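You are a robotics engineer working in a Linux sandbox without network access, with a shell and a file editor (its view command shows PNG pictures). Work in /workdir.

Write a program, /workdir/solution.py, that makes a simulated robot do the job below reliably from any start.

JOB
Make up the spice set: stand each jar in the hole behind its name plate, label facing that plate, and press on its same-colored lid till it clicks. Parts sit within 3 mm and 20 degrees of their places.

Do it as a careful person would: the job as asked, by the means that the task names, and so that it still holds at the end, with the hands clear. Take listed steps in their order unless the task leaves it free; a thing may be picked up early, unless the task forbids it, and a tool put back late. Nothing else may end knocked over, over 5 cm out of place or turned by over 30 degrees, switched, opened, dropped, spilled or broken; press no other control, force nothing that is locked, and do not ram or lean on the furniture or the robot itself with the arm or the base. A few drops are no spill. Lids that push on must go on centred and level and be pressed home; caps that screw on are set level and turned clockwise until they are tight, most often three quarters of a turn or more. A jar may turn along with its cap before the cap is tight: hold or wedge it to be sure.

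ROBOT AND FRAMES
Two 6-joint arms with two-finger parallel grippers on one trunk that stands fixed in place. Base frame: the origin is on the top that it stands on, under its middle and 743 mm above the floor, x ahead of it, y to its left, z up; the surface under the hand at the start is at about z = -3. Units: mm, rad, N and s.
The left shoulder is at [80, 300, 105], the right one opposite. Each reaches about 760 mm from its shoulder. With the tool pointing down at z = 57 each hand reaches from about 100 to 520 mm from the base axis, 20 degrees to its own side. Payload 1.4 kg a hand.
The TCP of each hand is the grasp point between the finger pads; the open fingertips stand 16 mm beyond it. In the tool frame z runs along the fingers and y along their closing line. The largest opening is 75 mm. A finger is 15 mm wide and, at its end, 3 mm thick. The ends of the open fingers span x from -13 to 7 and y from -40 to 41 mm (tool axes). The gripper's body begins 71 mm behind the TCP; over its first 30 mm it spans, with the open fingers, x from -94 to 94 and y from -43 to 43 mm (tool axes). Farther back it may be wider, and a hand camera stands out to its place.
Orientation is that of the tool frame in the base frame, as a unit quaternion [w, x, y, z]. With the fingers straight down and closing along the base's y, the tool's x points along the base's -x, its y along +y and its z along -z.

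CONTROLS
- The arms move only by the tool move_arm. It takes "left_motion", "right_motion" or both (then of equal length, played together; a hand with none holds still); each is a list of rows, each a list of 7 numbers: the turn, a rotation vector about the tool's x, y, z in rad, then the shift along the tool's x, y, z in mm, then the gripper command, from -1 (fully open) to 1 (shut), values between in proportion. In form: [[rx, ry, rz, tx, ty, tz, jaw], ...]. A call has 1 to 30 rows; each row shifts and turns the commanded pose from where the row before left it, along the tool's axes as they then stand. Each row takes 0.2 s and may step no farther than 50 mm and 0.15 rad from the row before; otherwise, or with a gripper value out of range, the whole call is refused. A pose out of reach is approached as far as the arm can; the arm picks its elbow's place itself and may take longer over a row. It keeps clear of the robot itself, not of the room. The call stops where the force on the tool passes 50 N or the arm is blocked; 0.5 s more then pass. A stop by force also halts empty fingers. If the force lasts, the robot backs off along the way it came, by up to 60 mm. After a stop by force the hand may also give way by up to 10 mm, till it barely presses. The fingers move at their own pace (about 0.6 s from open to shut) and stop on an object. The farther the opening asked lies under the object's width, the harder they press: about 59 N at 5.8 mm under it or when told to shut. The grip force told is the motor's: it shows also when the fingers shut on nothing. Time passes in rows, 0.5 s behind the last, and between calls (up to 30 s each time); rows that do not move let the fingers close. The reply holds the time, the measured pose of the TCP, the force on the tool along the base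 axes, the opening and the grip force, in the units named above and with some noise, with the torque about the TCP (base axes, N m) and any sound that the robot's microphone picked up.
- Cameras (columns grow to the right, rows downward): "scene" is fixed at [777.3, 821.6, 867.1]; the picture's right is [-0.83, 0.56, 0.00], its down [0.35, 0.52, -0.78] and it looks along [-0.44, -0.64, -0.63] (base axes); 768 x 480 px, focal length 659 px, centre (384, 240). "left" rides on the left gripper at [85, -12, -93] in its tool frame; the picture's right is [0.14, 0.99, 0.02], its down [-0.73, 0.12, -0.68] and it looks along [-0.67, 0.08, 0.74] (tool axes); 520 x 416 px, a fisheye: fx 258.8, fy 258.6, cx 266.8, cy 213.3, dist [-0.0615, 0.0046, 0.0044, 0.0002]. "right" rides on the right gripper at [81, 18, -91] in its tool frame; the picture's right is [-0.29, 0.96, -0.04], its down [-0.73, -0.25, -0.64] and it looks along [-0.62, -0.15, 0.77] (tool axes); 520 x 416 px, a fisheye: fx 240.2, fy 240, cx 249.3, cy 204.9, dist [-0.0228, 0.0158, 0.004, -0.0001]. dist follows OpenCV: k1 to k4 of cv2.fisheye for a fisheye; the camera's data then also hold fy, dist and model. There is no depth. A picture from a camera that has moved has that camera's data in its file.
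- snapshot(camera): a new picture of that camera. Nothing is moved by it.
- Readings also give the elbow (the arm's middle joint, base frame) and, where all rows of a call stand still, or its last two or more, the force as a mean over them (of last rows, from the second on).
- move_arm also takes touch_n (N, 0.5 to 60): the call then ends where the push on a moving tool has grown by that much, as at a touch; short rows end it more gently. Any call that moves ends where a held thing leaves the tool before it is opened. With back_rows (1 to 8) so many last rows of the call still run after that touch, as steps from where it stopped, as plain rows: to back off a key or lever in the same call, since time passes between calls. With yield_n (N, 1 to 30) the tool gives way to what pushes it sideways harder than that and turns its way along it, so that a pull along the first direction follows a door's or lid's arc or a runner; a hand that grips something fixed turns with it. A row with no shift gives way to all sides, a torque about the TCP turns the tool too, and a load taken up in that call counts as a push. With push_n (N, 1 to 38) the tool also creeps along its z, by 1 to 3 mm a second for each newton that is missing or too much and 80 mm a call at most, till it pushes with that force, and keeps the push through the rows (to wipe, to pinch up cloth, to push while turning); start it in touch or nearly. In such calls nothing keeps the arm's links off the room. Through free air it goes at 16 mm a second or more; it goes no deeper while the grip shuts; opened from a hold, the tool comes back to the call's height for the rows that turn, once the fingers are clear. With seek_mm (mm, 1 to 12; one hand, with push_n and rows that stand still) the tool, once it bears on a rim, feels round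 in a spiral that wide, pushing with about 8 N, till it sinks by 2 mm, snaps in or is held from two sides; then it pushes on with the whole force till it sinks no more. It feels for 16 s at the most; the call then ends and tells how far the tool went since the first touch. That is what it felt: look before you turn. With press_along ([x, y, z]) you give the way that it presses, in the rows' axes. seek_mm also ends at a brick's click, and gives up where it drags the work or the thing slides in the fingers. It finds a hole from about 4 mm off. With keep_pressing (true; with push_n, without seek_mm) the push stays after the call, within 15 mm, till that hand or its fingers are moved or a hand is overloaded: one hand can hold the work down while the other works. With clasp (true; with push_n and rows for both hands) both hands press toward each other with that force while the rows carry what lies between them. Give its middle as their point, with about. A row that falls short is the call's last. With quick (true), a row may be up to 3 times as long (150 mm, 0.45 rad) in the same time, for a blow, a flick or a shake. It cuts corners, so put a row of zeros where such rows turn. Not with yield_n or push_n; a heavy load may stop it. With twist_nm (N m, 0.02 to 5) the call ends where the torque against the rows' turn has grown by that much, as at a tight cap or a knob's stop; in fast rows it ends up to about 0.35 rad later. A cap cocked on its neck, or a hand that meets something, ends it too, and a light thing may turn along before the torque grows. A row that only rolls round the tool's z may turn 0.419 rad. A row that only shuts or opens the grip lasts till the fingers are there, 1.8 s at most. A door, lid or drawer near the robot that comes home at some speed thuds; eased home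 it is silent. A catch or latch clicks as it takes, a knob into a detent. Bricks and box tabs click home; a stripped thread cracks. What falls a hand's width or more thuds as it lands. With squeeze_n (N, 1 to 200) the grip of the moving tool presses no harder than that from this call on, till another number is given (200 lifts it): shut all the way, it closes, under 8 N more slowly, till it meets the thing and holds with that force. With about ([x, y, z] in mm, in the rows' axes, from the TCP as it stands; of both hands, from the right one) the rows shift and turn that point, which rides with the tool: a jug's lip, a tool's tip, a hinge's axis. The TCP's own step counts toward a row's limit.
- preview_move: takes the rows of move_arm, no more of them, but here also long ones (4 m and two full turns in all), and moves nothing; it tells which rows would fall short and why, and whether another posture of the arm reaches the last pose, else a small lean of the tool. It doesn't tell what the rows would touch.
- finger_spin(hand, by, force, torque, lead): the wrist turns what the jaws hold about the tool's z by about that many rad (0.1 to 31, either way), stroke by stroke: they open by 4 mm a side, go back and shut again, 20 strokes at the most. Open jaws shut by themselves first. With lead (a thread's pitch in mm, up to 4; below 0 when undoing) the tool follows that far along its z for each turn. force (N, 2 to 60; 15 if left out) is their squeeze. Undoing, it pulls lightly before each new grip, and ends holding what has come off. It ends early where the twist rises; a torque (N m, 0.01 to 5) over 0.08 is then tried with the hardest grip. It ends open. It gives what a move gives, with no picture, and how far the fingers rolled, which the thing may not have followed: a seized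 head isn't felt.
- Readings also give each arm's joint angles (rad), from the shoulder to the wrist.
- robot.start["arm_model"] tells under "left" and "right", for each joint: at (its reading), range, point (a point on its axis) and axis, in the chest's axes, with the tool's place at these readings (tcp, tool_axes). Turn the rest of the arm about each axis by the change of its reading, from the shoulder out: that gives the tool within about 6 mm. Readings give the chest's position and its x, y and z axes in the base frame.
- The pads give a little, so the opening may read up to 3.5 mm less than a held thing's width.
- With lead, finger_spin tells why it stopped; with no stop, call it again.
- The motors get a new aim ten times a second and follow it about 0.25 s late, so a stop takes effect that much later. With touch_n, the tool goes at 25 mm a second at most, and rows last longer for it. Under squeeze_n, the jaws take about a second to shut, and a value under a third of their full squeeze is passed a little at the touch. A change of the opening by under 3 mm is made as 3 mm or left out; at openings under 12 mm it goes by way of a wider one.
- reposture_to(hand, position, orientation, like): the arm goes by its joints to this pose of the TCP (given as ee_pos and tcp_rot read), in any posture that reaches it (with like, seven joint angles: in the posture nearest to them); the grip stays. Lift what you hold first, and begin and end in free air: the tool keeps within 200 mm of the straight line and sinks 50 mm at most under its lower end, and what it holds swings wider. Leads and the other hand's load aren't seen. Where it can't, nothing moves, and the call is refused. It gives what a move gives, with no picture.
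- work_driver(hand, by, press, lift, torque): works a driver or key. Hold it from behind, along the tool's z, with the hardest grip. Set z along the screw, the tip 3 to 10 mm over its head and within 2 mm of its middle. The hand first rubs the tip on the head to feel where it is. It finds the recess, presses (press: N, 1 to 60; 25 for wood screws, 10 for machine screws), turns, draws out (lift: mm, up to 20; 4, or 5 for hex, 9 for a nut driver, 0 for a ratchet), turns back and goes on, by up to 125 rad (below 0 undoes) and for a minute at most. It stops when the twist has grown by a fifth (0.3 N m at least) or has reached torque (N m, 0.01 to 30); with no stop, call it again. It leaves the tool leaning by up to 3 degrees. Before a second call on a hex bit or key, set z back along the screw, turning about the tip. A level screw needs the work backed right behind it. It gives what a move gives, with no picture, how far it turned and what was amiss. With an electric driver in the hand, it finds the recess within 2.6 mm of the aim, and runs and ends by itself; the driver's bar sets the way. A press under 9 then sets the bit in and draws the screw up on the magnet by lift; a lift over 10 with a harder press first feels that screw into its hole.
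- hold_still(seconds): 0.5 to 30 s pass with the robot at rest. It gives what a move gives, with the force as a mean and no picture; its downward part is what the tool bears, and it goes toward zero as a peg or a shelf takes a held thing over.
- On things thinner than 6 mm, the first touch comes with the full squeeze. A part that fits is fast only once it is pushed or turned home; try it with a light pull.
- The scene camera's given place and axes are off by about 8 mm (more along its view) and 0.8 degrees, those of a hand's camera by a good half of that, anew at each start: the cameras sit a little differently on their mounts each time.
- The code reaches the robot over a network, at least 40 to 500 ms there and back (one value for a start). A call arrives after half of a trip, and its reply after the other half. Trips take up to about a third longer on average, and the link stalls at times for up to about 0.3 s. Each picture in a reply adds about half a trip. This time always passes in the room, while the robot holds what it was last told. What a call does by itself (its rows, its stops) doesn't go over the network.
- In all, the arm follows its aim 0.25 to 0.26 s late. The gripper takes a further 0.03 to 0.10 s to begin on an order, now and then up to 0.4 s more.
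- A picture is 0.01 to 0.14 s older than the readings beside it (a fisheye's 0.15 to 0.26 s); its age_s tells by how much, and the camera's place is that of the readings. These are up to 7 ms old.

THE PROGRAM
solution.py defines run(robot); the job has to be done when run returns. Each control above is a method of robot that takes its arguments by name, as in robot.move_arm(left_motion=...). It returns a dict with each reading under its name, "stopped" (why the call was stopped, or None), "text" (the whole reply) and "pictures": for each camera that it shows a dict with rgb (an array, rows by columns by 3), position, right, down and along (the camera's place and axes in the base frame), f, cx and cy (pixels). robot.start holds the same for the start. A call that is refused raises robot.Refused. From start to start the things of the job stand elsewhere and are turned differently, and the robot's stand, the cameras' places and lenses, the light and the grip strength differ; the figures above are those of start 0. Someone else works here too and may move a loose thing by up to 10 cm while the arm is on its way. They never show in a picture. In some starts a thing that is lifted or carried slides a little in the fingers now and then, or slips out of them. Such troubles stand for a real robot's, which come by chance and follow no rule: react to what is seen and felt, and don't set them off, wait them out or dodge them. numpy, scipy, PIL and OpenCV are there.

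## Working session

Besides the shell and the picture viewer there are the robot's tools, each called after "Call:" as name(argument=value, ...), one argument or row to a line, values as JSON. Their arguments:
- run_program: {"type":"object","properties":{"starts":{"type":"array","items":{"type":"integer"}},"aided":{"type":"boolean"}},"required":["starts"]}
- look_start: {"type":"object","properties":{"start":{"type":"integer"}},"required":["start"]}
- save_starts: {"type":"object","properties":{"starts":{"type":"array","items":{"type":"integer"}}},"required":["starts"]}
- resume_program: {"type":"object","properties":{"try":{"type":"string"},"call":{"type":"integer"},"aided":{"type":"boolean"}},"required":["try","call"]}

Start 0 reads:
time: 0.0
left_ee_pos: [392.8, 296.8, 113.4]
left_tcp_rot: [-0.019, -0.001, 1.0, -0.002]
left_ft_force: [0.3, -0.3, 0.1]
left_ft_torque: [-0.01, 0.01, -0.03]
left_width: 74.9
left_gripper_force: 0.0
left_joint angles: [0.007, 0.447, 0.0, 1.33, 1.403, 1.567, 0.009]
left_elbow: [194.1, 299.0, 343.1]
right_ee_pos: [398.5, -296.7, 118.6]
right_tcp_rot: [-0.016, 0.0, 1.0, 0.002]
right_ft_force: [0.9, -0.5, 0.6]
right_ft_torque: [-0.01, -0.04, 0.0]
right_width: 74.9
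right_gripper_force: 0.1
right_joint angles: [0.007, 0.466, 0.0, 1.281, 1.428, 1.567, 0.007]
right_elbow: [198.1, -299.0, 341.1]
chest position: [0.1, -0.2, 105.0]
chest axes: [[1.0, 0.0, 0.0], [0.0, 1.0, 0.0], [0.0, 0.0, 1.0]]
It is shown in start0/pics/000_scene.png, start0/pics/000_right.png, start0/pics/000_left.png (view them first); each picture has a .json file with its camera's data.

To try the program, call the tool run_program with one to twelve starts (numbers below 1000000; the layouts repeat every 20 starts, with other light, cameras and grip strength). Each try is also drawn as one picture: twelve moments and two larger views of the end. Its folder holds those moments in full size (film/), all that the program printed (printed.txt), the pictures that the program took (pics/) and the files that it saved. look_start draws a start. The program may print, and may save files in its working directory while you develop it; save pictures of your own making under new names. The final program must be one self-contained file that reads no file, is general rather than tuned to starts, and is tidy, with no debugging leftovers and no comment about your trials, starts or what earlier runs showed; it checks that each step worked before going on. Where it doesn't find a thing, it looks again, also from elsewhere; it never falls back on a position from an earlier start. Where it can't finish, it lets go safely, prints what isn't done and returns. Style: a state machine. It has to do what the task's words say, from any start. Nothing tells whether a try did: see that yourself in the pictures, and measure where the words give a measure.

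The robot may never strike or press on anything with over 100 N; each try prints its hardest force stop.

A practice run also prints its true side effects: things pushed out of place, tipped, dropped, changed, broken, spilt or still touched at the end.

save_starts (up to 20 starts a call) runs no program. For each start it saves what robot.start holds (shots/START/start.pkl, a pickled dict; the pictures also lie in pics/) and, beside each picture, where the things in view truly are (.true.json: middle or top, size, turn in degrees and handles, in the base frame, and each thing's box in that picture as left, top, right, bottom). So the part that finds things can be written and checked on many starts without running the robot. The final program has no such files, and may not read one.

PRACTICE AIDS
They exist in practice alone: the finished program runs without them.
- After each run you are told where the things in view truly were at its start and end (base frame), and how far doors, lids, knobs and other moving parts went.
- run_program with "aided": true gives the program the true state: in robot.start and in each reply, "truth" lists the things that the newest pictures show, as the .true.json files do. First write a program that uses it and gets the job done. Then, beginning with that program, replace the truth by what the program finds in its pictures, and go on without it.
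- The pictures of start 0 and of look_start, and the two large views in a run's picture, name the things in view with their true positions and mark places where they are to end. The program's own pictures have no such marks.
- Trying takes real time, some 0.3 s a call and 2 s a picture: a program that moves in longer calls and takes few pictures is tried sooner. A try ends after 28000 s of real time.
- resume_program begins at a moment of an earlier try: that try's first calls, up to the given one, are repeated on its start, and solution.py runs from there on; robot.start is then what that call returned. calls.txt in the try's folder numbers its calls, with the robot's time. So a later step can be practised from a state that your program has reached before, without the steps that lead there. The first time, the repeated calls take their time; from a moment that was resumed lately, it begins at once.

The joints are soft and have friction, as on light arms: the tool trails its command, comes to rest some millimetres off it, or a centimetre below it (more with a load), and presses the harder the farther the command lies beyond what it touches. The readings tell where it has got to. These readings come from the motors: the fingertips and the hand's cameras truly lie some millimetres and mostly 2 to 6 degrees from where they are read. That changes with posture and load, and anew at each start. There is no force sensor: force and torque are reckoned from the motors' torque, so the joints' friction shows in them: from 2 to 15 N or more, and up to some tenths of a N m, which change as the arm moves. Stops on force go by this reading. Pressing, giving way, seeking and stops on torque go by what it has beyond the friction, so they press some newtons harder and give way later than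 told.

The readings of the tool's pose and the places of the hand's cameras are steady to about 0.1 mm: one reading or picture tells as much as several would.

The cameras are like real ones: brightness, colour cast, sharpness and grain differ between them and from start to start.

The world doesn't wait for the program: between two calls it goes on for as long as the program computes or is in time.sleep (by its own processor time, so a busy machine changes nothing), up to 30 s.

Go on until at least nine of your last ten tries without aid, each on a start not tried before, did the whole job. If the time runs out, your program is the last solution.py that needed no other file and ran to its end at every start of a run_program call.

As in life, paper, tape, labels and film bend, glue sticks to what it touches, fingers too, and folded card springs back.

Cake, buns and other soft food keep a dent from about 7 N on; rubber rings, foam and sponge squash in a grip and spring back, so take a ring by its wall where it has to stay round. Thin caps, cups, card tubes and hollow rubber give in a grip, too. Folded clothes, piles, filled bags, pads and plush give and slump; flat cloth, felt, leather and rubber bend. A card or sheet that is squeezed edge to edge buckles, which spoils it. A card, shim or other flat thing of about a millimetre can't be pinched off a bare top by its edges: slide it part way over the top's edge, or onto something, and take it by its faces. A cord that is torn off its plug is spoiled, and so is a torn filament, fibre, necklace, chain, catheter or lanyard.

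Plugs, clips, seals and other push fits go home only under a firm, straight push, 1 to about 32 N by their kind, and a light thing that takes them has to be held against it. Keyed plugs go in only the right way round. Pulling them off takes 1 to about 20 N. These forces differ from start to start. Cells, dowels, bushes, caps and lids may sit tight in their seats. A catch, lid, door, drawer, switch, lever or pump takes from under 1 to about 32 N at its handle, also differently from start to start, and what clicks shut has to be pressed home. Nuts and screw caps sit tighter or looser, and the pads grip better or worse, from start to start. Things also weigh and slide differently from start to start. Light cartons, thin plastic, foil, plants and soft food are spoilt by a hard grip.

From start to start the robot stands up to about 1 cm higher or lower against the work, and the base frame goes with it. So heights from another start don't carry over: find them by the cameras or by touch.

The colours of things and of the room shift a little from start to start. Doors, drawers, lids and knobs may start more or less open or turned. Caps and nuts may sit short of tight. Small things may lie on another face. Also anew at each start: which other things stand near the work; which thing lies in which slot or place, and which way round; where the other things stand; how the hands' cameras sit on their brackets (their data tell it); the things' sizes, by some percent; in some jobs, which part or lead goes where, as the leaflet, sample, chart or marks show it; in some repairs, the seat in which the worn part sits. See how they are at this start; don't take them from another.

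```bash
cd /workdir; ls -laR . | head -50; cat start0/pics/*.json; nproc; python3 -c "import cv2,scipy,numpy;print(cv2.__version__,scipy.__version__,numpy.__version__)"; pip list 2>/dev/null
```

```text
.:
total 16
drwxr-xr-x  4 agent agent 4096 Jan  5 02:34 .
drwxr-xr-x 22 root  root  4096 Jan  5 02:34 ..
drwxr-xr-x  2 agent agent 4096 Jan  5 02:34 pics
drwxr-xr-x  3 agent agent 4096 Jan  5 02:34 start0

./pics:
total 8
drwxr-xr-x 2 agent agent 4096 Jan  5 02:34 .
drwxr-xr-x 4 agent agent 4096 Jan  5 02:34 ..

./start0:
total 12
drwxr-xr-x 3 agent agent 4096 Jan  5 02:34 .
drwxr-xr-x 4 agent agent 4096 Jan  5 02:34 ..
drwxr-xr-x 2 agent agent 4096 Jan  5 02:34 pics

./start0/pics:
total 1128
drwxr-xr-x 2 agent agent   4096 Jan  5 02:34 .
drwxr-xr-x 3 agent agent   4096 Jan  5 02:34 ..
-rw-r--r-- 1 agent agent    272 Jan  1  1970 000_left.json
-rw-r--r-- 1 agent agent 286161 Jan  1  1970 000_left.png
-rw-r--r-- 1 agent agent    272 Jan  1  1970 000_right.json
-rw-r--r-- 1 agent agent 287851 Jan  1  1970 000_right.png
-rw-r--r-- 1 agent agent    195 Jan  1  1970 000_scene.json
-rw-r--r-- 1 agent agent 556918 Jan  1  1970 000_scene.png
{"position": [311.4, 286.3, 209.8], "right": [-0.1454, 0.9891, -0.0212], "down": [0.7508, 0.1243, 0.6487], "along": [0.6444, 0.0784, -0.7607], "f": 258.8, "cx": 266.8, "cy": 213.3, "fy": 258.6, "dist": [-0.0615, 0.0046, 0.0044, 0.0002], "model": "fisheye", "age_s": 0.222}{"position": [319.8, -278.4, 213.1], "right": [0.2882, 0.9569, 0.0362], "down": [0.7474, -0.2484, 0.6162], "along": [0.5985, -0.1506, -0.7868], "f": 240.2, "cx": 249.3, "cy": 204.9, "fy": 240.0, "dist": [-0.0228, 0.0158, 0.004, -0.0001], "model": "fisheye", "age_s": 0.22}{"position": [777.3, 821.6, 867.1], "right": [-0.8262, 0.5634, 0.0], "down": [0.3543, 0.5195, -0.7776],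 "along": [-0.4381, -0.6424, -0.6288], "f": 659.4, "cx": 384.0, "cy": 240.0, "age_s": 0.036}2
4.12.0 1.16.1 2.3.5
```

View /workdir/start0/pics/000_scene.png

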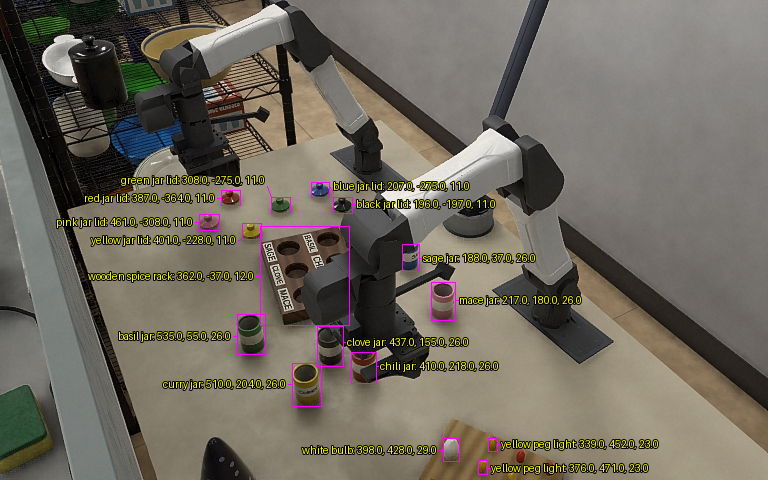

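View /workdir/start0/pics/000_right.png

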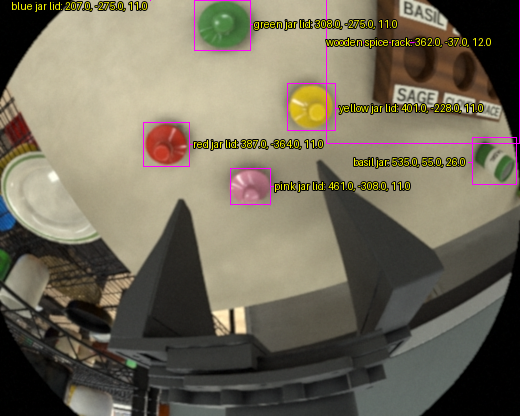

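View /workdir/start0/pics/000_left.png

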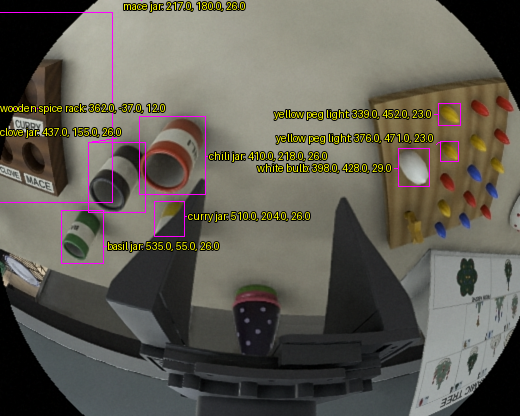

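Call:
save_starts(
  starts=[0,1,2,3,4,5,6,7,8,9,10,11,12,13,14,15,16,17,18,19],
)

```text
shots/0: start.pkl, pics/000_scene.true.json, pics/000_right.true.json, pics/000_left.true.json
shots/1: start.pkl, pics/000_scene.true.json, pics/000_right.true.json, pics/000_left.true.json
shots/2: start.pkl, pics/000_scene.true.json, pics/000_right.true.json, pics/000_left.true.json
shots/3: start.pkl, pics/000_scene.true.json, pics/000_right.true.json, pics/000_left.true.json
shots/4: start.pkl, pics/000_scene.true.json, pics/000_right.true.json, pics/000_left.true.json
shots/5: start.pkl, pics/000_scene.true.json, pics/000_right.true.json, pics/000_left.true.json
shots/6: start.pkl, pics/000_scene.true.json, pics/000_right.true.json, pics/000_left.true.json
shots/7: start.pkl, pics/000_scene.true.json, pics/000_right.true.json, pics/000_left.true.json
shots/8: start.pkl, pics/000_scene.true.json, pics/000_right.true.json, pics/000_left.true.json
shots/9: start.pkl, pics/000_scene.true.json, pics/000_right.true.json, pics/000_left.true.json
shots/10: start.pkl, pics/000_scene.true.json, pics/000_right.true.json, pics/000_left.true.json
shots/11: start.pkl, pics/000_scene.true.json, pics/000_right.true.json, pics/000_left.true.json
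shots/12: start.pkl, pics/000_scene.true.json, pics/000_right.true.json, pics/000_left.true.json
shots/13: start.pkl, pics/000_scene.true.json, pics/000_right.true.json, pics/000_left.true.json
shots/14: start.pkl, pics/000_scene.true.json, pics/000_right.true.json, pics/000_left.true.json
shots/15: start.pkl, pics/000_scene.true.json, pics/000_right.true.json, pics/000_left.true.json
shots/16: start.pkl, pics/000_scene.true.json, pics/000_right.true.json, pics/000_left.true.json
shots/17: start.pkl, pics/000_scene.true.json, pics/000_right.true.json, pics/000_left.true.json
shots/18: start.pkl, pics/000_scene.true.json, pics/000_right.true.json, pics/000_left.true.json
shots/19: start.pkl, pics/000_scene.true.json, pics/000_right.true.json, pics/000_left.true.json
```

```bash
cd /workdir; ls shots/0 shots/0/pics; cat shots/0/pics/000_scene.true.json; echo; python3 -c "
import pickle
d=pickle.load(open('shots/0/start.pkl','rb'))
for k,v in d.items():
    if k=='pictures':
        for c,p in v.items(): print(c,{a:(b if a!='rgb' else b.shape) for a,b in p.items()})
    else: print(k,repr(v))
"
```

```text
shots/0:
pics
start.pkl

shots/0/pics:
000_left.json
000_left.png
000_left.true.json
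000_right.json
000_right.png
000_right.true.json
000_scene.json
000_scene.png
000_scene.true.json
{"time_s": 0.0, "things": [{"name": "wooden spice rack", "centre": [362.0, -37.0, 12.0], "size": [211.0, 163.0, 30.0], "yaw": 75.0, "tilt": 0, "foot_top_z": [-3.0, 27.0], "box": [260, 226, 349, 325]}, {"name": "basil jar", "centre": [535.0, 55.0, 26.0], "size": [41.0, 41.0, 57.0], "yaw": -65.0, "tilt": 0, "foot_top_z": [-3.0, 55.0], "box": [237, 314, 265, 354]}, {"name": "chili jar", "centre": [410.0, 218.0, 26.0], "size": [41.0, 41.0, 57.0], "yaw": 179.0, "tilt": 0, "foot_top_z": [-3.0, 55.0], "box": [351, 352, 376, 383]}, {"name": "curry jar", "centre": [510.0, 204.0, 26.0], "size": [41.0, 41.0, 57.0], "yaw": 160.0, "tilt": 0, "foot_top_z": [-3.0, 55.0], "box": [292, 363, 321, 406]}, {"name": "sage jar", "centre": [188.0, 37.0, 26.0], "size": [41.0, 41.0, 57.0], "yaw": -150.0, "tilt": 0, "foot_top_z": [-3.0, 55.0], "box": [402, 244, 419, 271]}, {"name": "clove jar", "centre": [437.0, 155.0, 26.0], "size": [41.0, 41.0, 57.0], "yaw": 35.0, "tilt": 0, "foot_top_z": [-3.0, 55.0], "box": [317, 326, 343, 366]}, {"name": "mace jar", "centre": [217.0, 180.0, 26.0], "size": [41.0, 41.0, 57.0], "yaw": -109.0, "tilt": 0, "foot_top_z": [-3.0, 55.0], "box": [431, 282, 455, 320]}, {"name": "green jar lid", "centre": [308.0, -275.0, 11.0], "size": [41.0, 41.0, 28.0], "yaw": 55.0, "tilt": 0, "foot_top_z": [-3.0, 25.0], "box": [271, 197, 290, 213]}, {"name": "red jar lid", "centre": [387.0, -364.0, 11.0], "size": [41.0, 41.0, 28.0], "yaw": 113.0, "tilt": 0, "foot_top_z": [-3.0, 25.0], "box": [221, 190, 240, 205]}, {"name": "yellow jar lid", "centre": [401.0, -228.0, 11.0], "size": [41.0, 41.0, 28.0], "yaw": 93.0, "tilt": 0, "foot_top_z": [-3.0, 25.0], "box": [242, 223, 261, 239]}, {"name":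 "blue jar lid", "centre": [207.0, -275.0, 11.0], "size": [41.0, 41.0, 28.0], "yaw": 18.0, "tilt": 0, "foot_top_z": [-3.0, 25.0], "box": [311, 182, 329, 197]}, {"name": "black jar lid", "centre": [196.0, -197.0, 11.0], "size": [41.0, 41.0, 28.0], "yaw": 68.0, "tilt": 0, "foot_top_z": [-3.0, 25.0], "box": [333, 197, 352, 213]}, {"name": "pink jar lid", "centre": [461.0, -308.0, 11.0], "size": [41.0, 41.0, 28.0], "yaw": 90.0, "tilt": 0, "foot_top_z": [-3.0, 25.0], "box": [199, 214, 219, 230]}, {"name": "white bulb", "centre": [398.0, 428.0, 29.0], "size": [22.0, 22.0, 51.0], "yaw": 27.0, "tilt": 0, "foot_top_z": [3.0, 54.0], "box": [443, 438, 459, 461]}, {"name": "yellow peg light", "centre": [339.0, 452.0, 23.0], "size": [12.0, 12.0, 34.0], "yaw": 27.0, "tilt": 0, "foot_top_z": [6.0, 40.0], "box": [488, 438, 497, 451]}, {"name": "yellow peg light", "centre": [376.0, 471.0, 23.0], "size": [12.0, 12.0, 34.0], "yaw": 27.0, "tilt": 0, "foot_top_z": [6.0, 40.0], "box": [478, 460, 487, 474]}]}
stopped None
text 'time: 0.0\nleft_ee_pos: [392.8, 296.8, 113.4]\nleft_tcp_rot: [-0.019, -0.001, 1.0, -0.002]\nleft_ft_force: [0.3, -0.3, 0.1]\nleft_ft_torque: [-0.01, 0.01, -0.03]\nleft_width: 74.9\nleft_gripper_force: 0.0\nleft_joint angles: [0.007, 0.447, 0.0, 1.33, 1.403, 1.567, 0.009]\nleft_elbow: [194.1, 299.0, 343.1]\nright_ee_pos: [398.5, -296.7, 118.6]\nright_tcp_rot: [-0.016, 0.0, 1.0, 0.002]\nright_ft_force: [0.9, -0.5, 0.6]\nright_ft_torque: [-0.01, -0.04, 0.0]\nright_width: 74.9\nright_gripper_force: 0.1\nright_joint angles: [0.007, 0.466, 0.0, 1.281, 1.428, 1.567, 0.007]\nright_elbow: [198.1, -299.0, 341.1]\nchest position: [0.1, -0.2, 105.0]\nchest axes: [[1.0, 0.0, 0.0], [0.0, 1.0, 0.0], [0.0, 0.0, 1.0]]'
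time 0.0
left_ee_pos [392.8, 296.8, 113.4]
left_tcp_rot [-0.019, -0.001, 1.0, -0.002]
left_ft_force [0.3, -0.3, 0.1]
left_ft_torque [-0.01, 0.01, -0.03]
left_width 74.9
left_gripper_force 0.0
left_joint angles [0.007, 0.447, 0.0, 1.33, 1.403, 1.567, 0.009]
left_elbow [194.1, 299.0, 343.1]
right_ee_pos [398.5, -296.7, 118.6]
right_tcp_rot [-0.016, 0.0, 1.0, 0.002]
right_ft_force [0.9, -0.5, 0.6]
right_ft_torque [-0.01, -0.04, 0.0]
right_width 74.9
right_gripper_force 0.1
right_joint angles [0.007, 0.466, 0.0, 1.281, 1.428, 1.567, 0.007]
right_elbow [198.1, -299.0, 341.1]
chest position [0.1, -0.2, 105.0]
chest axes [[1.0, 0.0, 0.0], [0.0, 1.0, 0.0], [0.0, 0.0, 1.0]]
scene {'position': array([777.3, 821.6, 867.1]), 'right': array([-0.8262,  0.5634,  0.    ]), 'down': array([ 0.3543,  0.5195, -0.7776]), 'along': array([-0.4381, -0.6424, -0.6288]), 'f': 659.4, 'cx': 384.0, 'cy': 240.0, 'age_s': 0.036, 'rgb': (480, 768, 3)}
right {'position': array([ 319.8, -278.4,  213.1]), 'right': array([0.2882, 0.9569, 0.0362]), 'down': array([ 0.7474, -0.2484,  0.6162]), 'along': array([ 0.5985, -0.1506, -0.7868]), 'f': 240.2, 'cx': 249.3, 'cy': 204.9, 'fy': 240.0, 'dist': array([-0.0228,  0.0158,  0.004 , -0.0001]), 'model': 'fisheye', 'age_s': 0.22, 'rgb': (416, 520, 3)}
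left {'position': array([311.4, 286.3, 209.8]), 'right': array([-0.1454,  0.9891, -0.0212]), 'down': array([0.7508, 0.1243, 0.6487]), 'along': array([ 0.6444,  0.0784, -0.7607]), 'f': 258.8, 'cx': 266.8, 'cy': 213.3, 'fy': 258.6, 'dist': array([-0.0615,  0.0046,  0.0044,  0.0002]), 'model': 'fisheye', 'age_s': 0.222, 'rgb': (416, 520, 3)}
arm_model {'left': {'at': [0.00681, 0.44611, 0.0, 1.33064, 1.40324, 1.56748, 0.00873], 'range': [[-2.58309, 3.01942], [-1.53589, 2.05949], [0.0, 0.0], [0.03491, 3.05433], [-1.53589, 1.53589], [0.03491, 3.10669], [-2.05949, 2.05949]], 'point': [[60.0, 300.0, -40.9], [80.0, 299.8, 0.0], [80.0, 299.8, 0.0], [193.9, 299.1, 238.2], [446.0, 297.4, 246.8], [482.6, 297.2, 171.3], [441.8, 297.3, 137.6]], 'axis': [[0.0, 0.0, -1.0], [0.0067, 1.0, 0.0], [0.0, 0.0, 0.0], [0.0067, 1.0, 0.0], [0.0067, 1.0, 0.0], [0.9992, -0.0067, -0.0384], [0.0384, 0.003, 0.9993]], 'slides': [False, False, False, False, False, False, False], 'tcp': [392.8, 296.8, 8.4], 'tool_axes': [[-0.9993, -0.0019, 0.0384], [-0.002, 1.0, -0.0029], [-0.0384, -0.003, -0.9993]]}, 'right': {'at': [0.00716, 0.4653, 0.0, 1.28055, 1.42733, 1.56643, 0.00646], 'range': [[-2.58309, 3.01942], [-1.53589, 2.05949], [0.0, 0.0], [0.03491, 3.05433], [-1.53589, 1.53589], [0.03491, 3.10669], [-2.05949, 2.05949]], 'point': [[60.0, -300.0, -40.9], [80.0, -299.8, 0.0], [80.0, -299.8, 0.0], [198.4, -299.0, 236.0], [450.1, -297.2, 252.4], [487.3, -296.9, 177.2], [446.7, -297.1, 143.2]], 'axis': [[0.0, 0.0, 1.0], [-0.0072, 1.0, 0.0], [0.0, 0.0, 0.0], [-0.0072, 1.0, 0.0], [-0.0072, 1.0, 0.0], [-0.9995, -0.0072, 0.0315], [-0.0315, 0.0041, -0.9995]], 'slides': [False, False, False, False, False, False, False], 'tcp': [398.6, -296.6, 13.6], 'tool_axes': [[-0.9995, -0.0007, 0.0315], [-0.0006, 1.0, 0.0041], [-0.0315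, 0.0041, -0.9995]]}}
```

```bash
cd /workdir; mkdir -p tmp; python3 -c "
from PIL import Image
for k in range(0,20,4):
    M=Image.new('RGB',(1536,960))
    for i in range(4):
        M.paste(Image.open(f'shots/{k+i}/pics/000_scene.png'),((i%2)*768,(i//2)*480))
    M.save(f'tmp/m{k}.png')
"
```

```text
(no output)
```

View /workdir/tmp/m0.png

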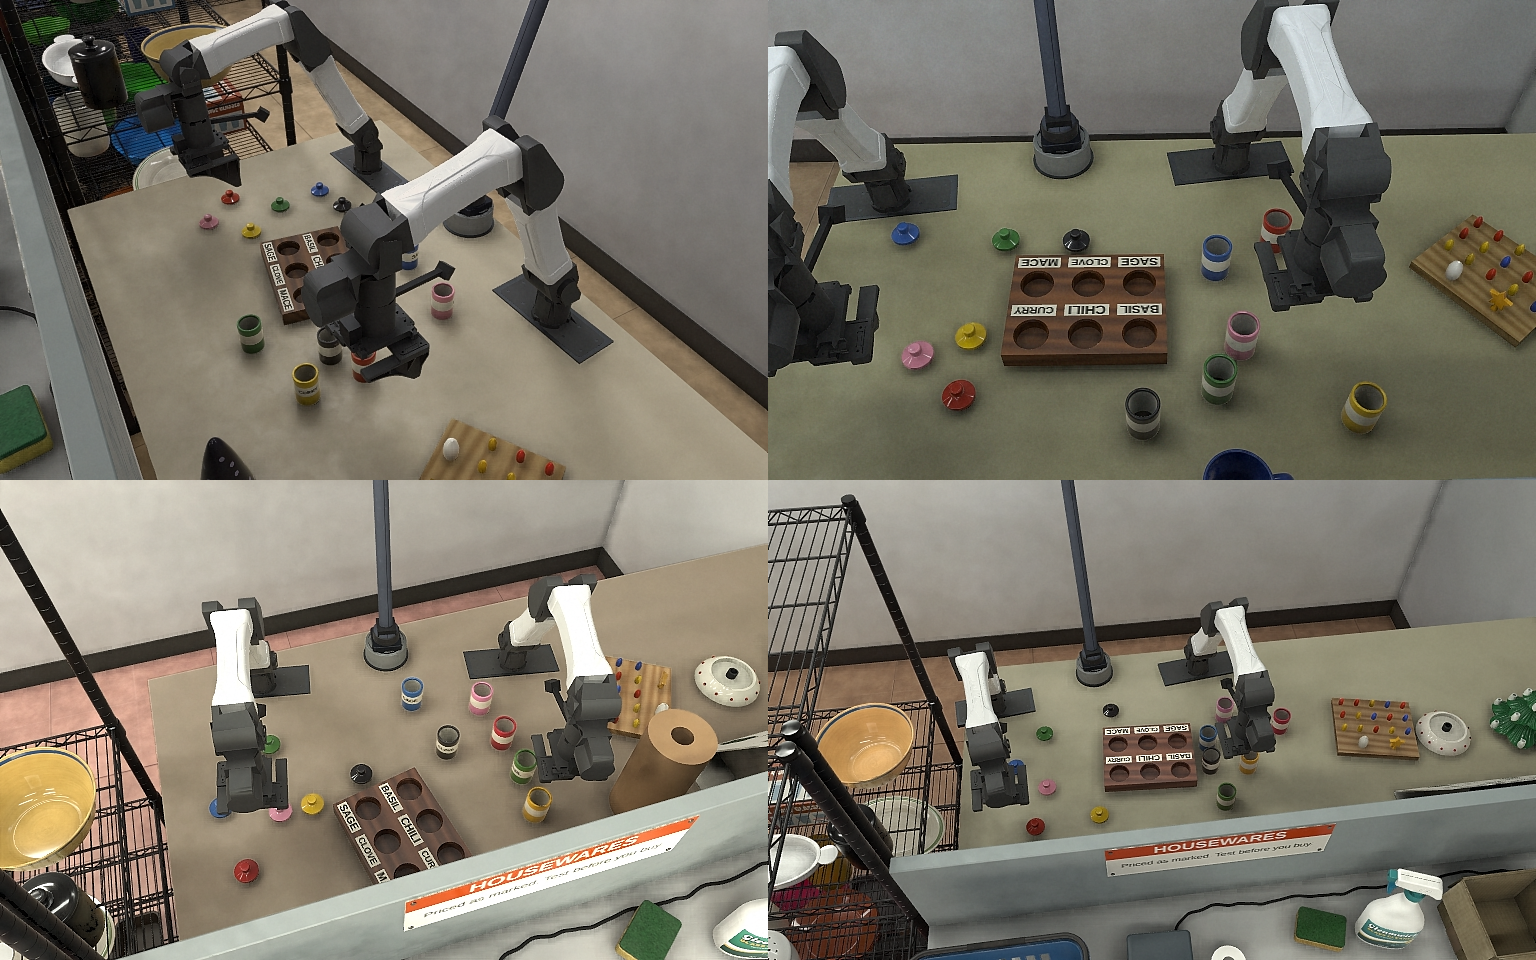

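View /workdir/tmp/m4.png

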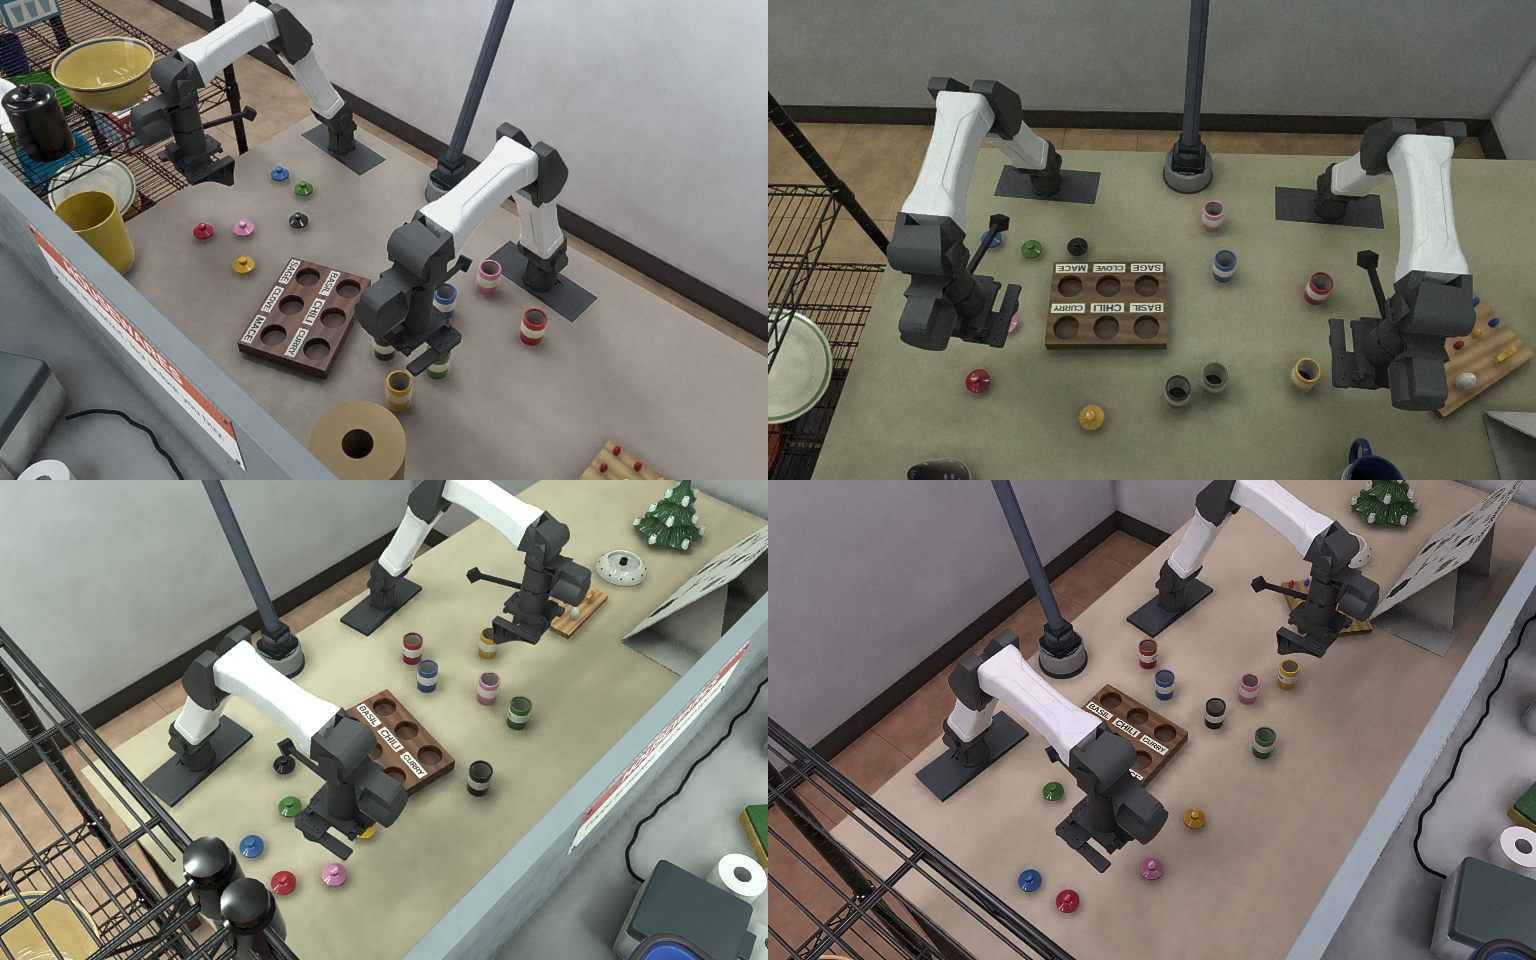

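View /workdir/tmp/m8.png

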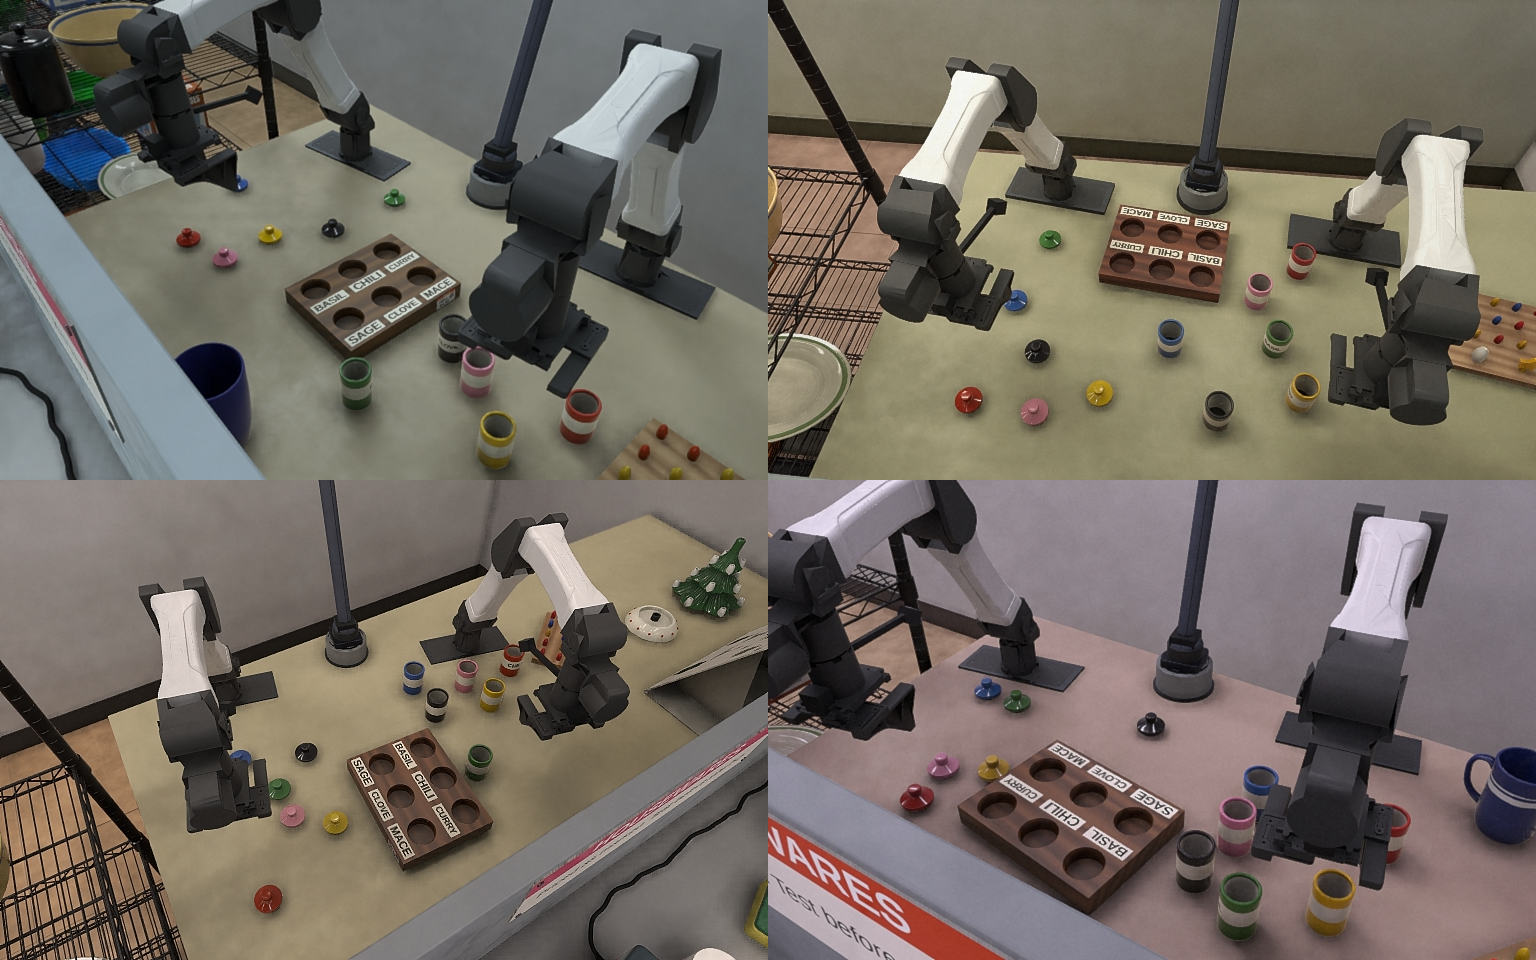

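View /workdir/tmp/m12.png

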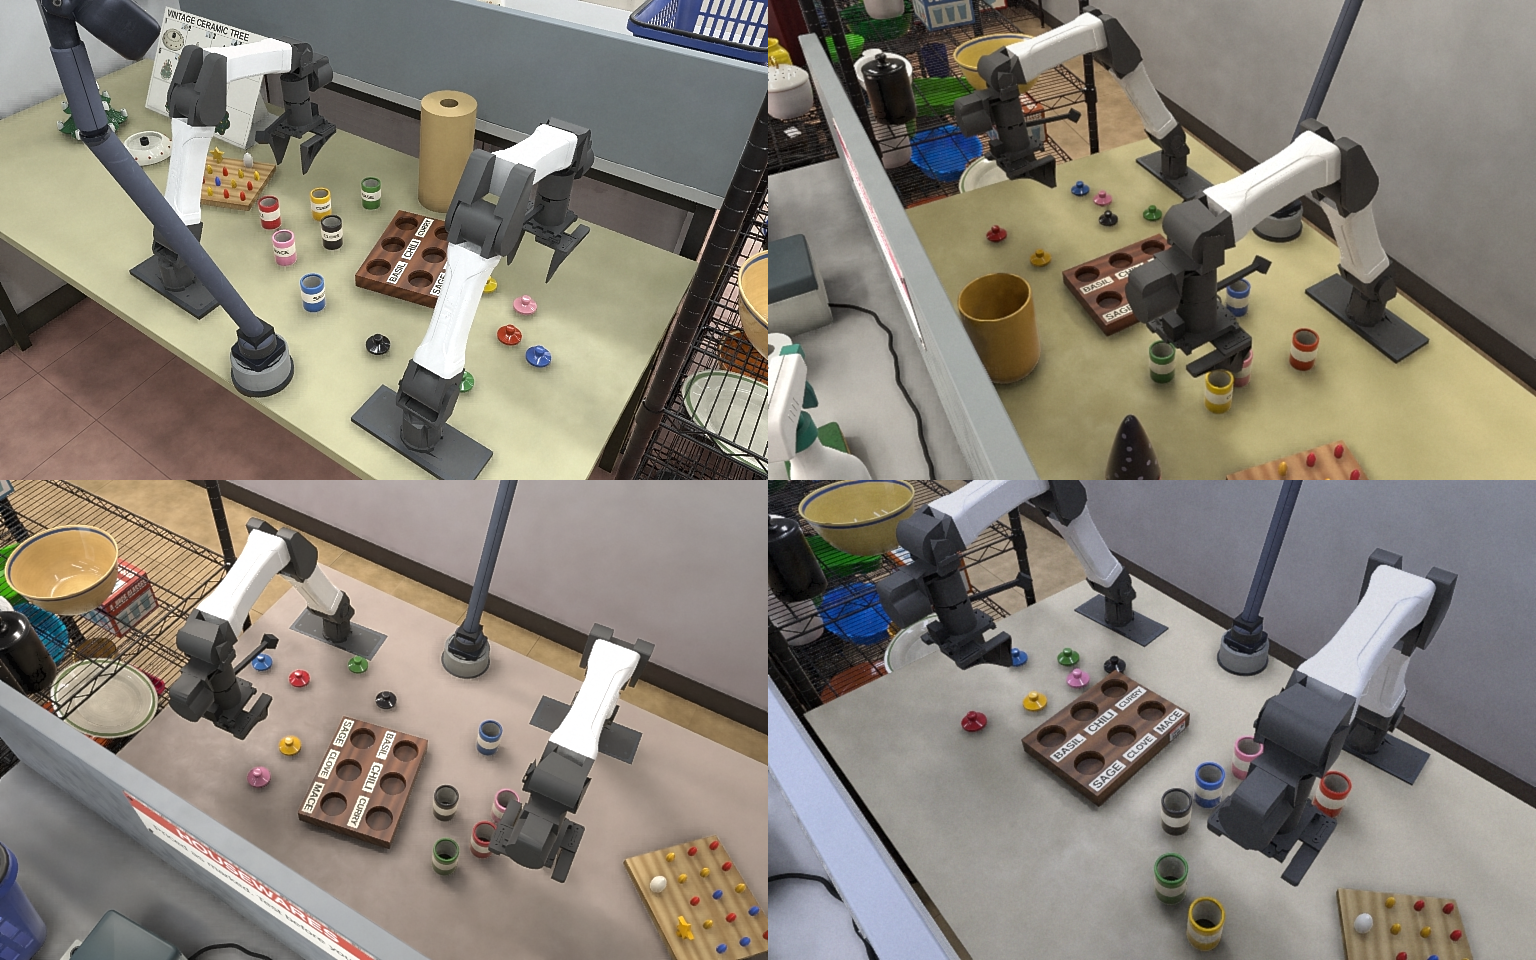

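View /workdir/tmp/m16.png

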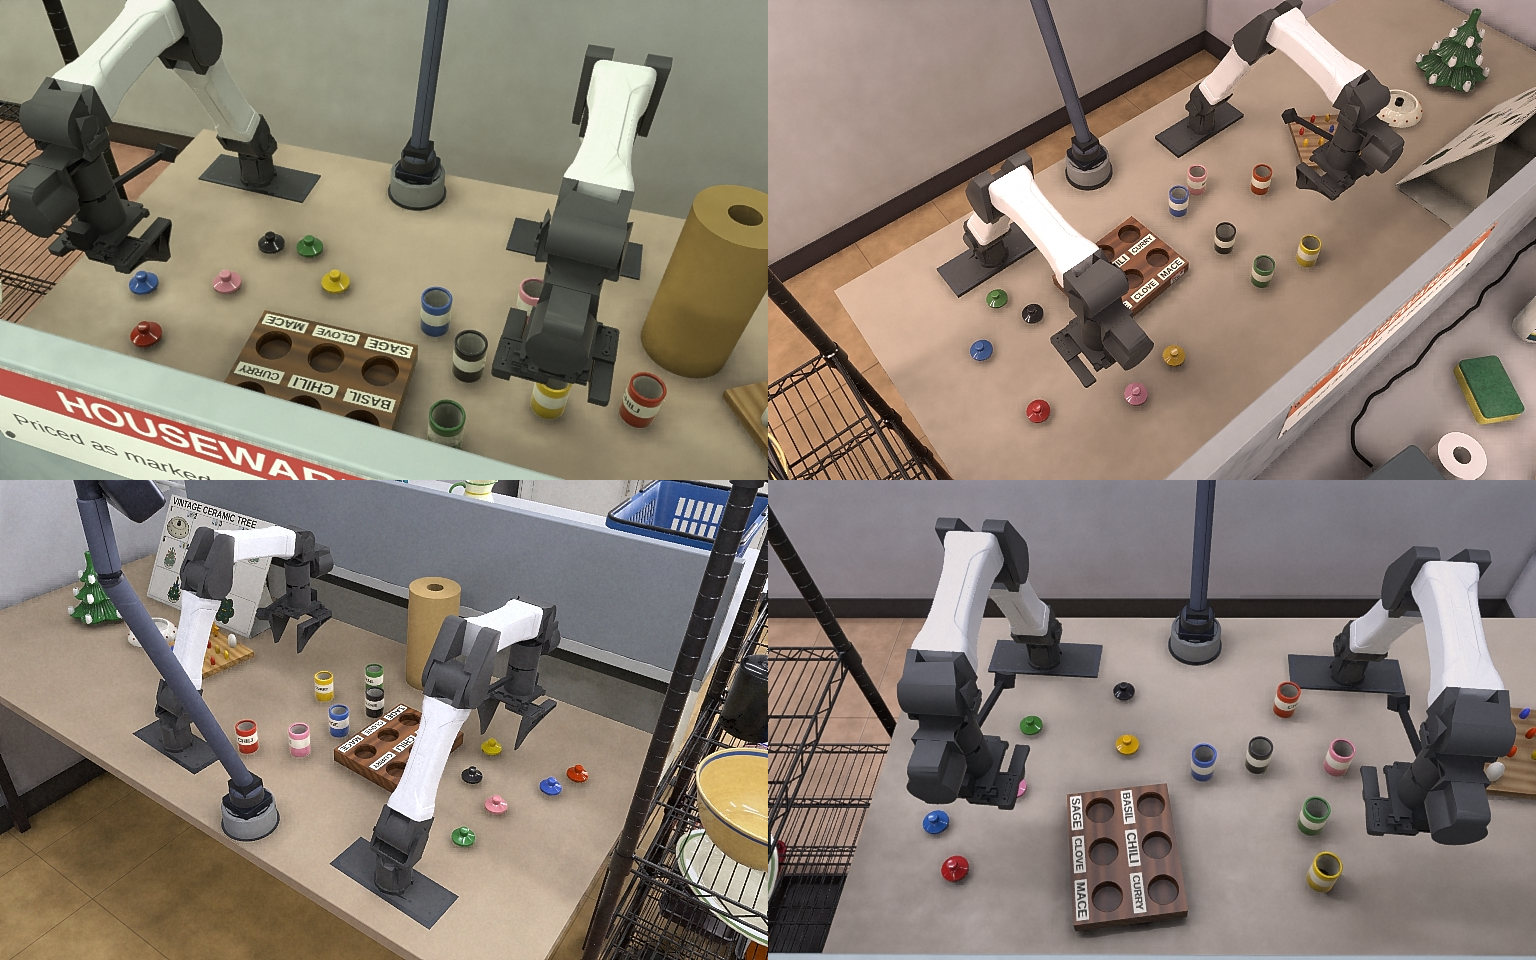

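```bash
cd /workdir; cat > tmp/truth.py <<'E'
import json
def truth(s):
    T={}
    for c in ('scene','left','right'):
        for t in json.load(open(f'/workdir/shots/{s}/pics/000_{c}.true.json'))['things']:
            T[t['name']]=t
    return T
if __name__=='__main__':
  for s in range(20):
    T=truth(s)
    r=T['wooden spice rack']
    j=[t for n,t in T.items() if n.endswith(' jar')]; l=[t for n,t in T.items() if n.endswith('jar lid')]
    print(s,'rack',r['centre'],r['size'],r['yaw'],r['foot_top_z'],'jar',j[0]['size'],'lid',l[0]['size'])
    print('   ',' '.join(f"{t['name'][:5]}({t['centre'][0]:.0f},{t['centre'][1]:.0f})" for t in j+l))
E
python3 tmp/truth.py
```

```text
0 rack [362.0, -37.0, 12.0] [211.0, 163.0, 30.0] 75.0 [-3.0, 27.0] jar [41.0, 41.0, 57.0] lid [41.0, 41.0, 28.0]
    basil(535,55) chili(410,218) curry(510,204) sage (188,37) clove(437,155) mace (217,180) green(308,-275) red j(387,-364) yello(401,-228) blue (207,-275) black(196,-197) pink (461,-308)
1 rack [349.0, 12.0, 14.0] [229.0, 176.0, 32.0] -98.0 [-2.0, 30.0] jar [44.0, 44.0, 62.0] lid [44.0, 44.0, 30.0]
    basil(504,173) chili(260,321) curry(573,349) sage (300,216) clove(537,66) mace (442,220) green(191,-106) red j(460,-173) yello(368,-159) blue (153,-268) black(210,6) pink (388,-232)
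2 rack [500.0, -24.0, 14.0] [246.0, 190.0, 34.0] 21.0 [-3.0, 31.0] jar [47.0, 47.0, 67.0] lid [47.0, 47.0, 32.0]
    basil(377,247) chili(288,223) curry(468,252) sage (158,41) clove(298,98) mace (188,194) green(242,-285) red j(532,-333) yello(400,-199) blue (387,-386) black(340,-92) pink (410,-265)
3 rack [339.0, 80.0, 10.0] [239.0, 184.0, 34.0] -100.0 [-7.0, 27.0] jar [46.0, 46.0, 65.0] lid [46.0, 46.0, 31.0]
    basil(516,237) chili(327,456) curry(428,329) sage (333,245) clove(404,232) mace (252,319) green(191,-177) red j(469,-242) yello(475,-81) blue (281,-268) black(157,16) pink (363,-196)
4 rack [459.0, 53.0, 14.0] [223.0, 172.0, 31.0] 26.0 [-2.0, 29.0] jar [43.0, 43.0, 61.0] lid [43.0, 43.0, 29.0]
    basil(366,300) chili(186,373) curry(458,297) sage (259,219) clove(405,209) mace (153,240) green(233,-236) red j(474,-278) yello(469,-137) blue (239,-315) black(307,-163) pink (408,-224)
5 rack [335.0, -121.0, 14.0] [214.0, 165.0, 30.0] -83.0 [-1.0, 29.0] jar [41.0, 41.0, 58.0] lid [41.0, 41.0, 28.0]
    basil(460,79) chili(270,261) curry(436,230) sage (241,87) clove(489,21) mace (129,59) green(229,-293) red j(500,-324) yello(539,-117) blue (214,-380) black(214,-203) pink (389,-302)
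6 rack [340.0, -53.0, 7.0] [231.0, 178.0, 32.0] -17.0 [-9.0, 23.0] jar [44.0, 44.0, 63.0] lid [44.0, 44.0, 30.0]
    basil(513,179) chili(227,195) curry(354,316) sage (303,147) clove(538,-9) mace (427,198) green(283,-270) red j(380,-390) yello(423,-219) blue (285,-374) black(207,-205) pink (440,-323)
7 rack [253.0, -69.0, 5.0] [212.0, 164.0, 30.0] 5.0 [-10.0, 20.0] jar [41.0, 41.0, 58.0] lid [41.0, 41.0, 28.0]
    basil(480,103) chili(146,124) curry(410,284) sage (233,82) clove(361,95) mace (372,195) green(243,-249) red j(425,-381) yello(482,-110) blue (349,-401) black(377,-232) pink (492,-239)
8 rack [370.0, 10.0, 10.0] [211.0, 163.0, 30.0] 170.0 [-5.0, 25.0] jar [41.0, 41.0, 57.0] lid [41.0, 41.0, 28.0]
    basil(526,114) chili(392,355) curry(484,294) sage (248,169) clove(384,165) mace (413,223) green(144,-129) red j(461,-327) yello(366,-225) blue (296,-393) black(285,-153) pink (455,-236)
9 rack [176.0, -41.0, 6.0] [227.0, 175.0, 32.0] -89.0 [-10.0, 22.0] jar [44.0, 44.0, 62.0] lid [44.0, 44.0, 30.0]
    basil(329,183) chili(154,213) curry(417,231) sage (369,5) clove(477,102) mace (240,141) green(194,-274) red j(539,-294) yello(481,-90) blue (344,-290) black(432,-216) pink (534,-183)
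10 rack [445.0, 25.0, 14.0] [244.0, 189.0, 34.0] 9.0 [-3.0, 31.0] jar [47.0, 47.0, 66.0] lid [47.0, 47.0, 32.0]
    basil(424,163) chili(176,364) curry(265,270) sage (164,118) clove(257,138) mace (193,237) green(352,-230) red j(561,-284) yello(456,-141) blue (260,-295) black(280,-160) pink (418,-215)
11 rack [386.0, -27.0, 13.0] [241.0, 186.0, 34.0] -108.0 [-4.0, 30.0] jar [47.0, 47.0, 66.0] lid [47.0, 47.0, 32.0]
    basil(460,225) chili(280,371) curry(416,321) sage (267,200) clove(415,157) mace (340,188) green(170,-240) red j(427,-249) yello(334,-183) blue (157,-306) black(146,-6) pink (357,-256)
12 rack [406.0, -49.0, 7.0] [235.0, 182.0, 33.0] 15.0 [-9.0, 24.0] jar [45.0, 45.0, 64.0] lid [45.0, 45.0, 31.0]
    basil(508,158) chili(312,292) curry(405,222) sage (179,40) clove(343,134) mace (244,180) green(189,-293) red j(333,-307) yello(425,-201) blue (319,-373) black(168,-127) pink (419,-293)
13 rack [360.0, -9.0, 6.0] [225.0, 174.0, 32.0] 178.0 [-9.0, 22.0] jar [44.0, 44.0, 61.0] lid [44.0, 44.0, 30.0]
    basil(442,201) chili(231,314) curry(404,302) sage (239,151) clove(307,152) mace (344,279) green(201,-184) red j(517,-313) yello(476,-185) blue (284,-364) black(292,-223) pink (262,-299)
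14 rack [387.0, -47.0, 16.0] [236.0, 182.0, 33.0] 8.0 [0.0, 33.0] jar [46.0, 46.0, 64.0] lid [46.0, 46.0, 31.0]
    basil(471,162) chili(409,210) curry(367,313) sage (197,133) clove(372,117) mace (329,220) green(132,-205) red j(226,-300) yello(385,-224) blue (224,-399) black(191,-104) pink (477,-239)
15 rack [350.0, -69.0, 13.0] [245.0, 189.0, 34.0] 179.0 [-4.0, 30.0] jar [47.0, 47.0, 66.0] lid [47.0, 47.0, 32.0]
    basil(512,203) chili(234,314) curry(534,279) sage (343,150) clove(418,141) mace (256,168) green(240,-284) red j(485,-288) yello(376,-239) blue (311,-369) black(198,-190) pink (276,-220)
16 rack [468.0, 4.0, 14.0] [235.0, 181.0, 33.0] -87.0 [-3.0, 30.0] jar [45.0, 45.0, 64.0] lid [45.0, 45.0, 31.0]
    basil(487,188) chili(362,419) curry(388,304) sage (304,122) clove(367,189) mace (239,254) green(214,-123) red j(466,-274) yello(276,-51) blue (378,-339) black(227,-188) pink (333,-214)
17 rack [277.0, -124.0, 6.0] [221.0, 171.0, 31.0] 94.0 [-9.0, 22.0] jar [43.0, 43.0, 60.0] lid [43.0, 43.0, 29.0]
    basil(469,90) chili(294,266) curry(495,199) sage (220,83) clove(359,90) mace (201,155) green(159,-350) red j(408,-420) yello(484,-162) blue (238,-434) black(234,-315) pink (497,-266)
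18 rack [346.0, -91.0, 16.0] [227.0, 175.0, 32.0] 179.0 [0.0, 32.0] jar [44.0, 44.0, 62.0] lid [44.0, 44.0, 30.0]
    basil(501,109) chili(145,168) curry(397,178) sage (314,56) clove(423,43) mace (209,74) green(215,-341) red j(515,-425) yello(477,-241) blue (444,-401) black(371,-260) pink (326,-343)
19 rack [471.0, -99.0, 10.0] [216.0, 167.0, 30.0] 11.0 [-5.0, 25.0] jar [42.0, 42.0, 59.0] lid [42.0, 42.0, 28.0]
    basil(394,200) chili(157,172) curry(488,207) sage (305,21) clove(283,117) mace (278,254) green(231,-295) red j(513,-360) yello(261,-114) blue (436,-413) black(138,-132) pink (362,-298)
```

```bash
cd /workdir; python3 -c "
from PIL import Image
M=Image.new('RGB',(1560,832))
for i,s in enumerate([2,11,15]):
    M.paste(Image.open(f'shots/{s}/pics/000_left.png'),(i*520,0))
    M.paste(Image.open(f'shots/{s}/pics/000_right.png'),(i*520,416))
M.save('tmp/h.png')
"
python3 - <<'E'
import pickle,numpy as np,sys
sys.path.insert(0,'/workdir/tmp')
from truth import truth
from scipy.spatial.transform import Rotation as Ro
np.set_printoptions(precision=2,suppress=True,linewidth=200)
names={}
for s in range(20):
    d=pickle.load(open(f'/workdir/shots/{s}/start.pkl','rb'))
    o=''
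    for h in ('left','right'):
        R=Ro.from_quat(d[h+'_tcp_rot'],scalar_first=True).as_matrix(); c=d[h]
        o+=f" {np.round(R.T@(c['position']-d[h+'_ee_pos']))} {R.T@c['along']} f{c['f']:.0f} z{d[h+'_ee_pos'][2]:.0f}"
    if s<10: print(s,o,d['scene']['position'].round(),d['scene']['f'])
    for n,t in truth(s).items():
        if 'jar' not in n and 'rack' not in n: names.setdefault(n,[]).append((s,t['centre'][:2],t['size']))
for n,v in names.items(): print(n,len(v),v[:2])
E
```

```text
Traceback (most recent call last):
  File "<stdin>", line 11, in <module>
KeyError: 'left'
```

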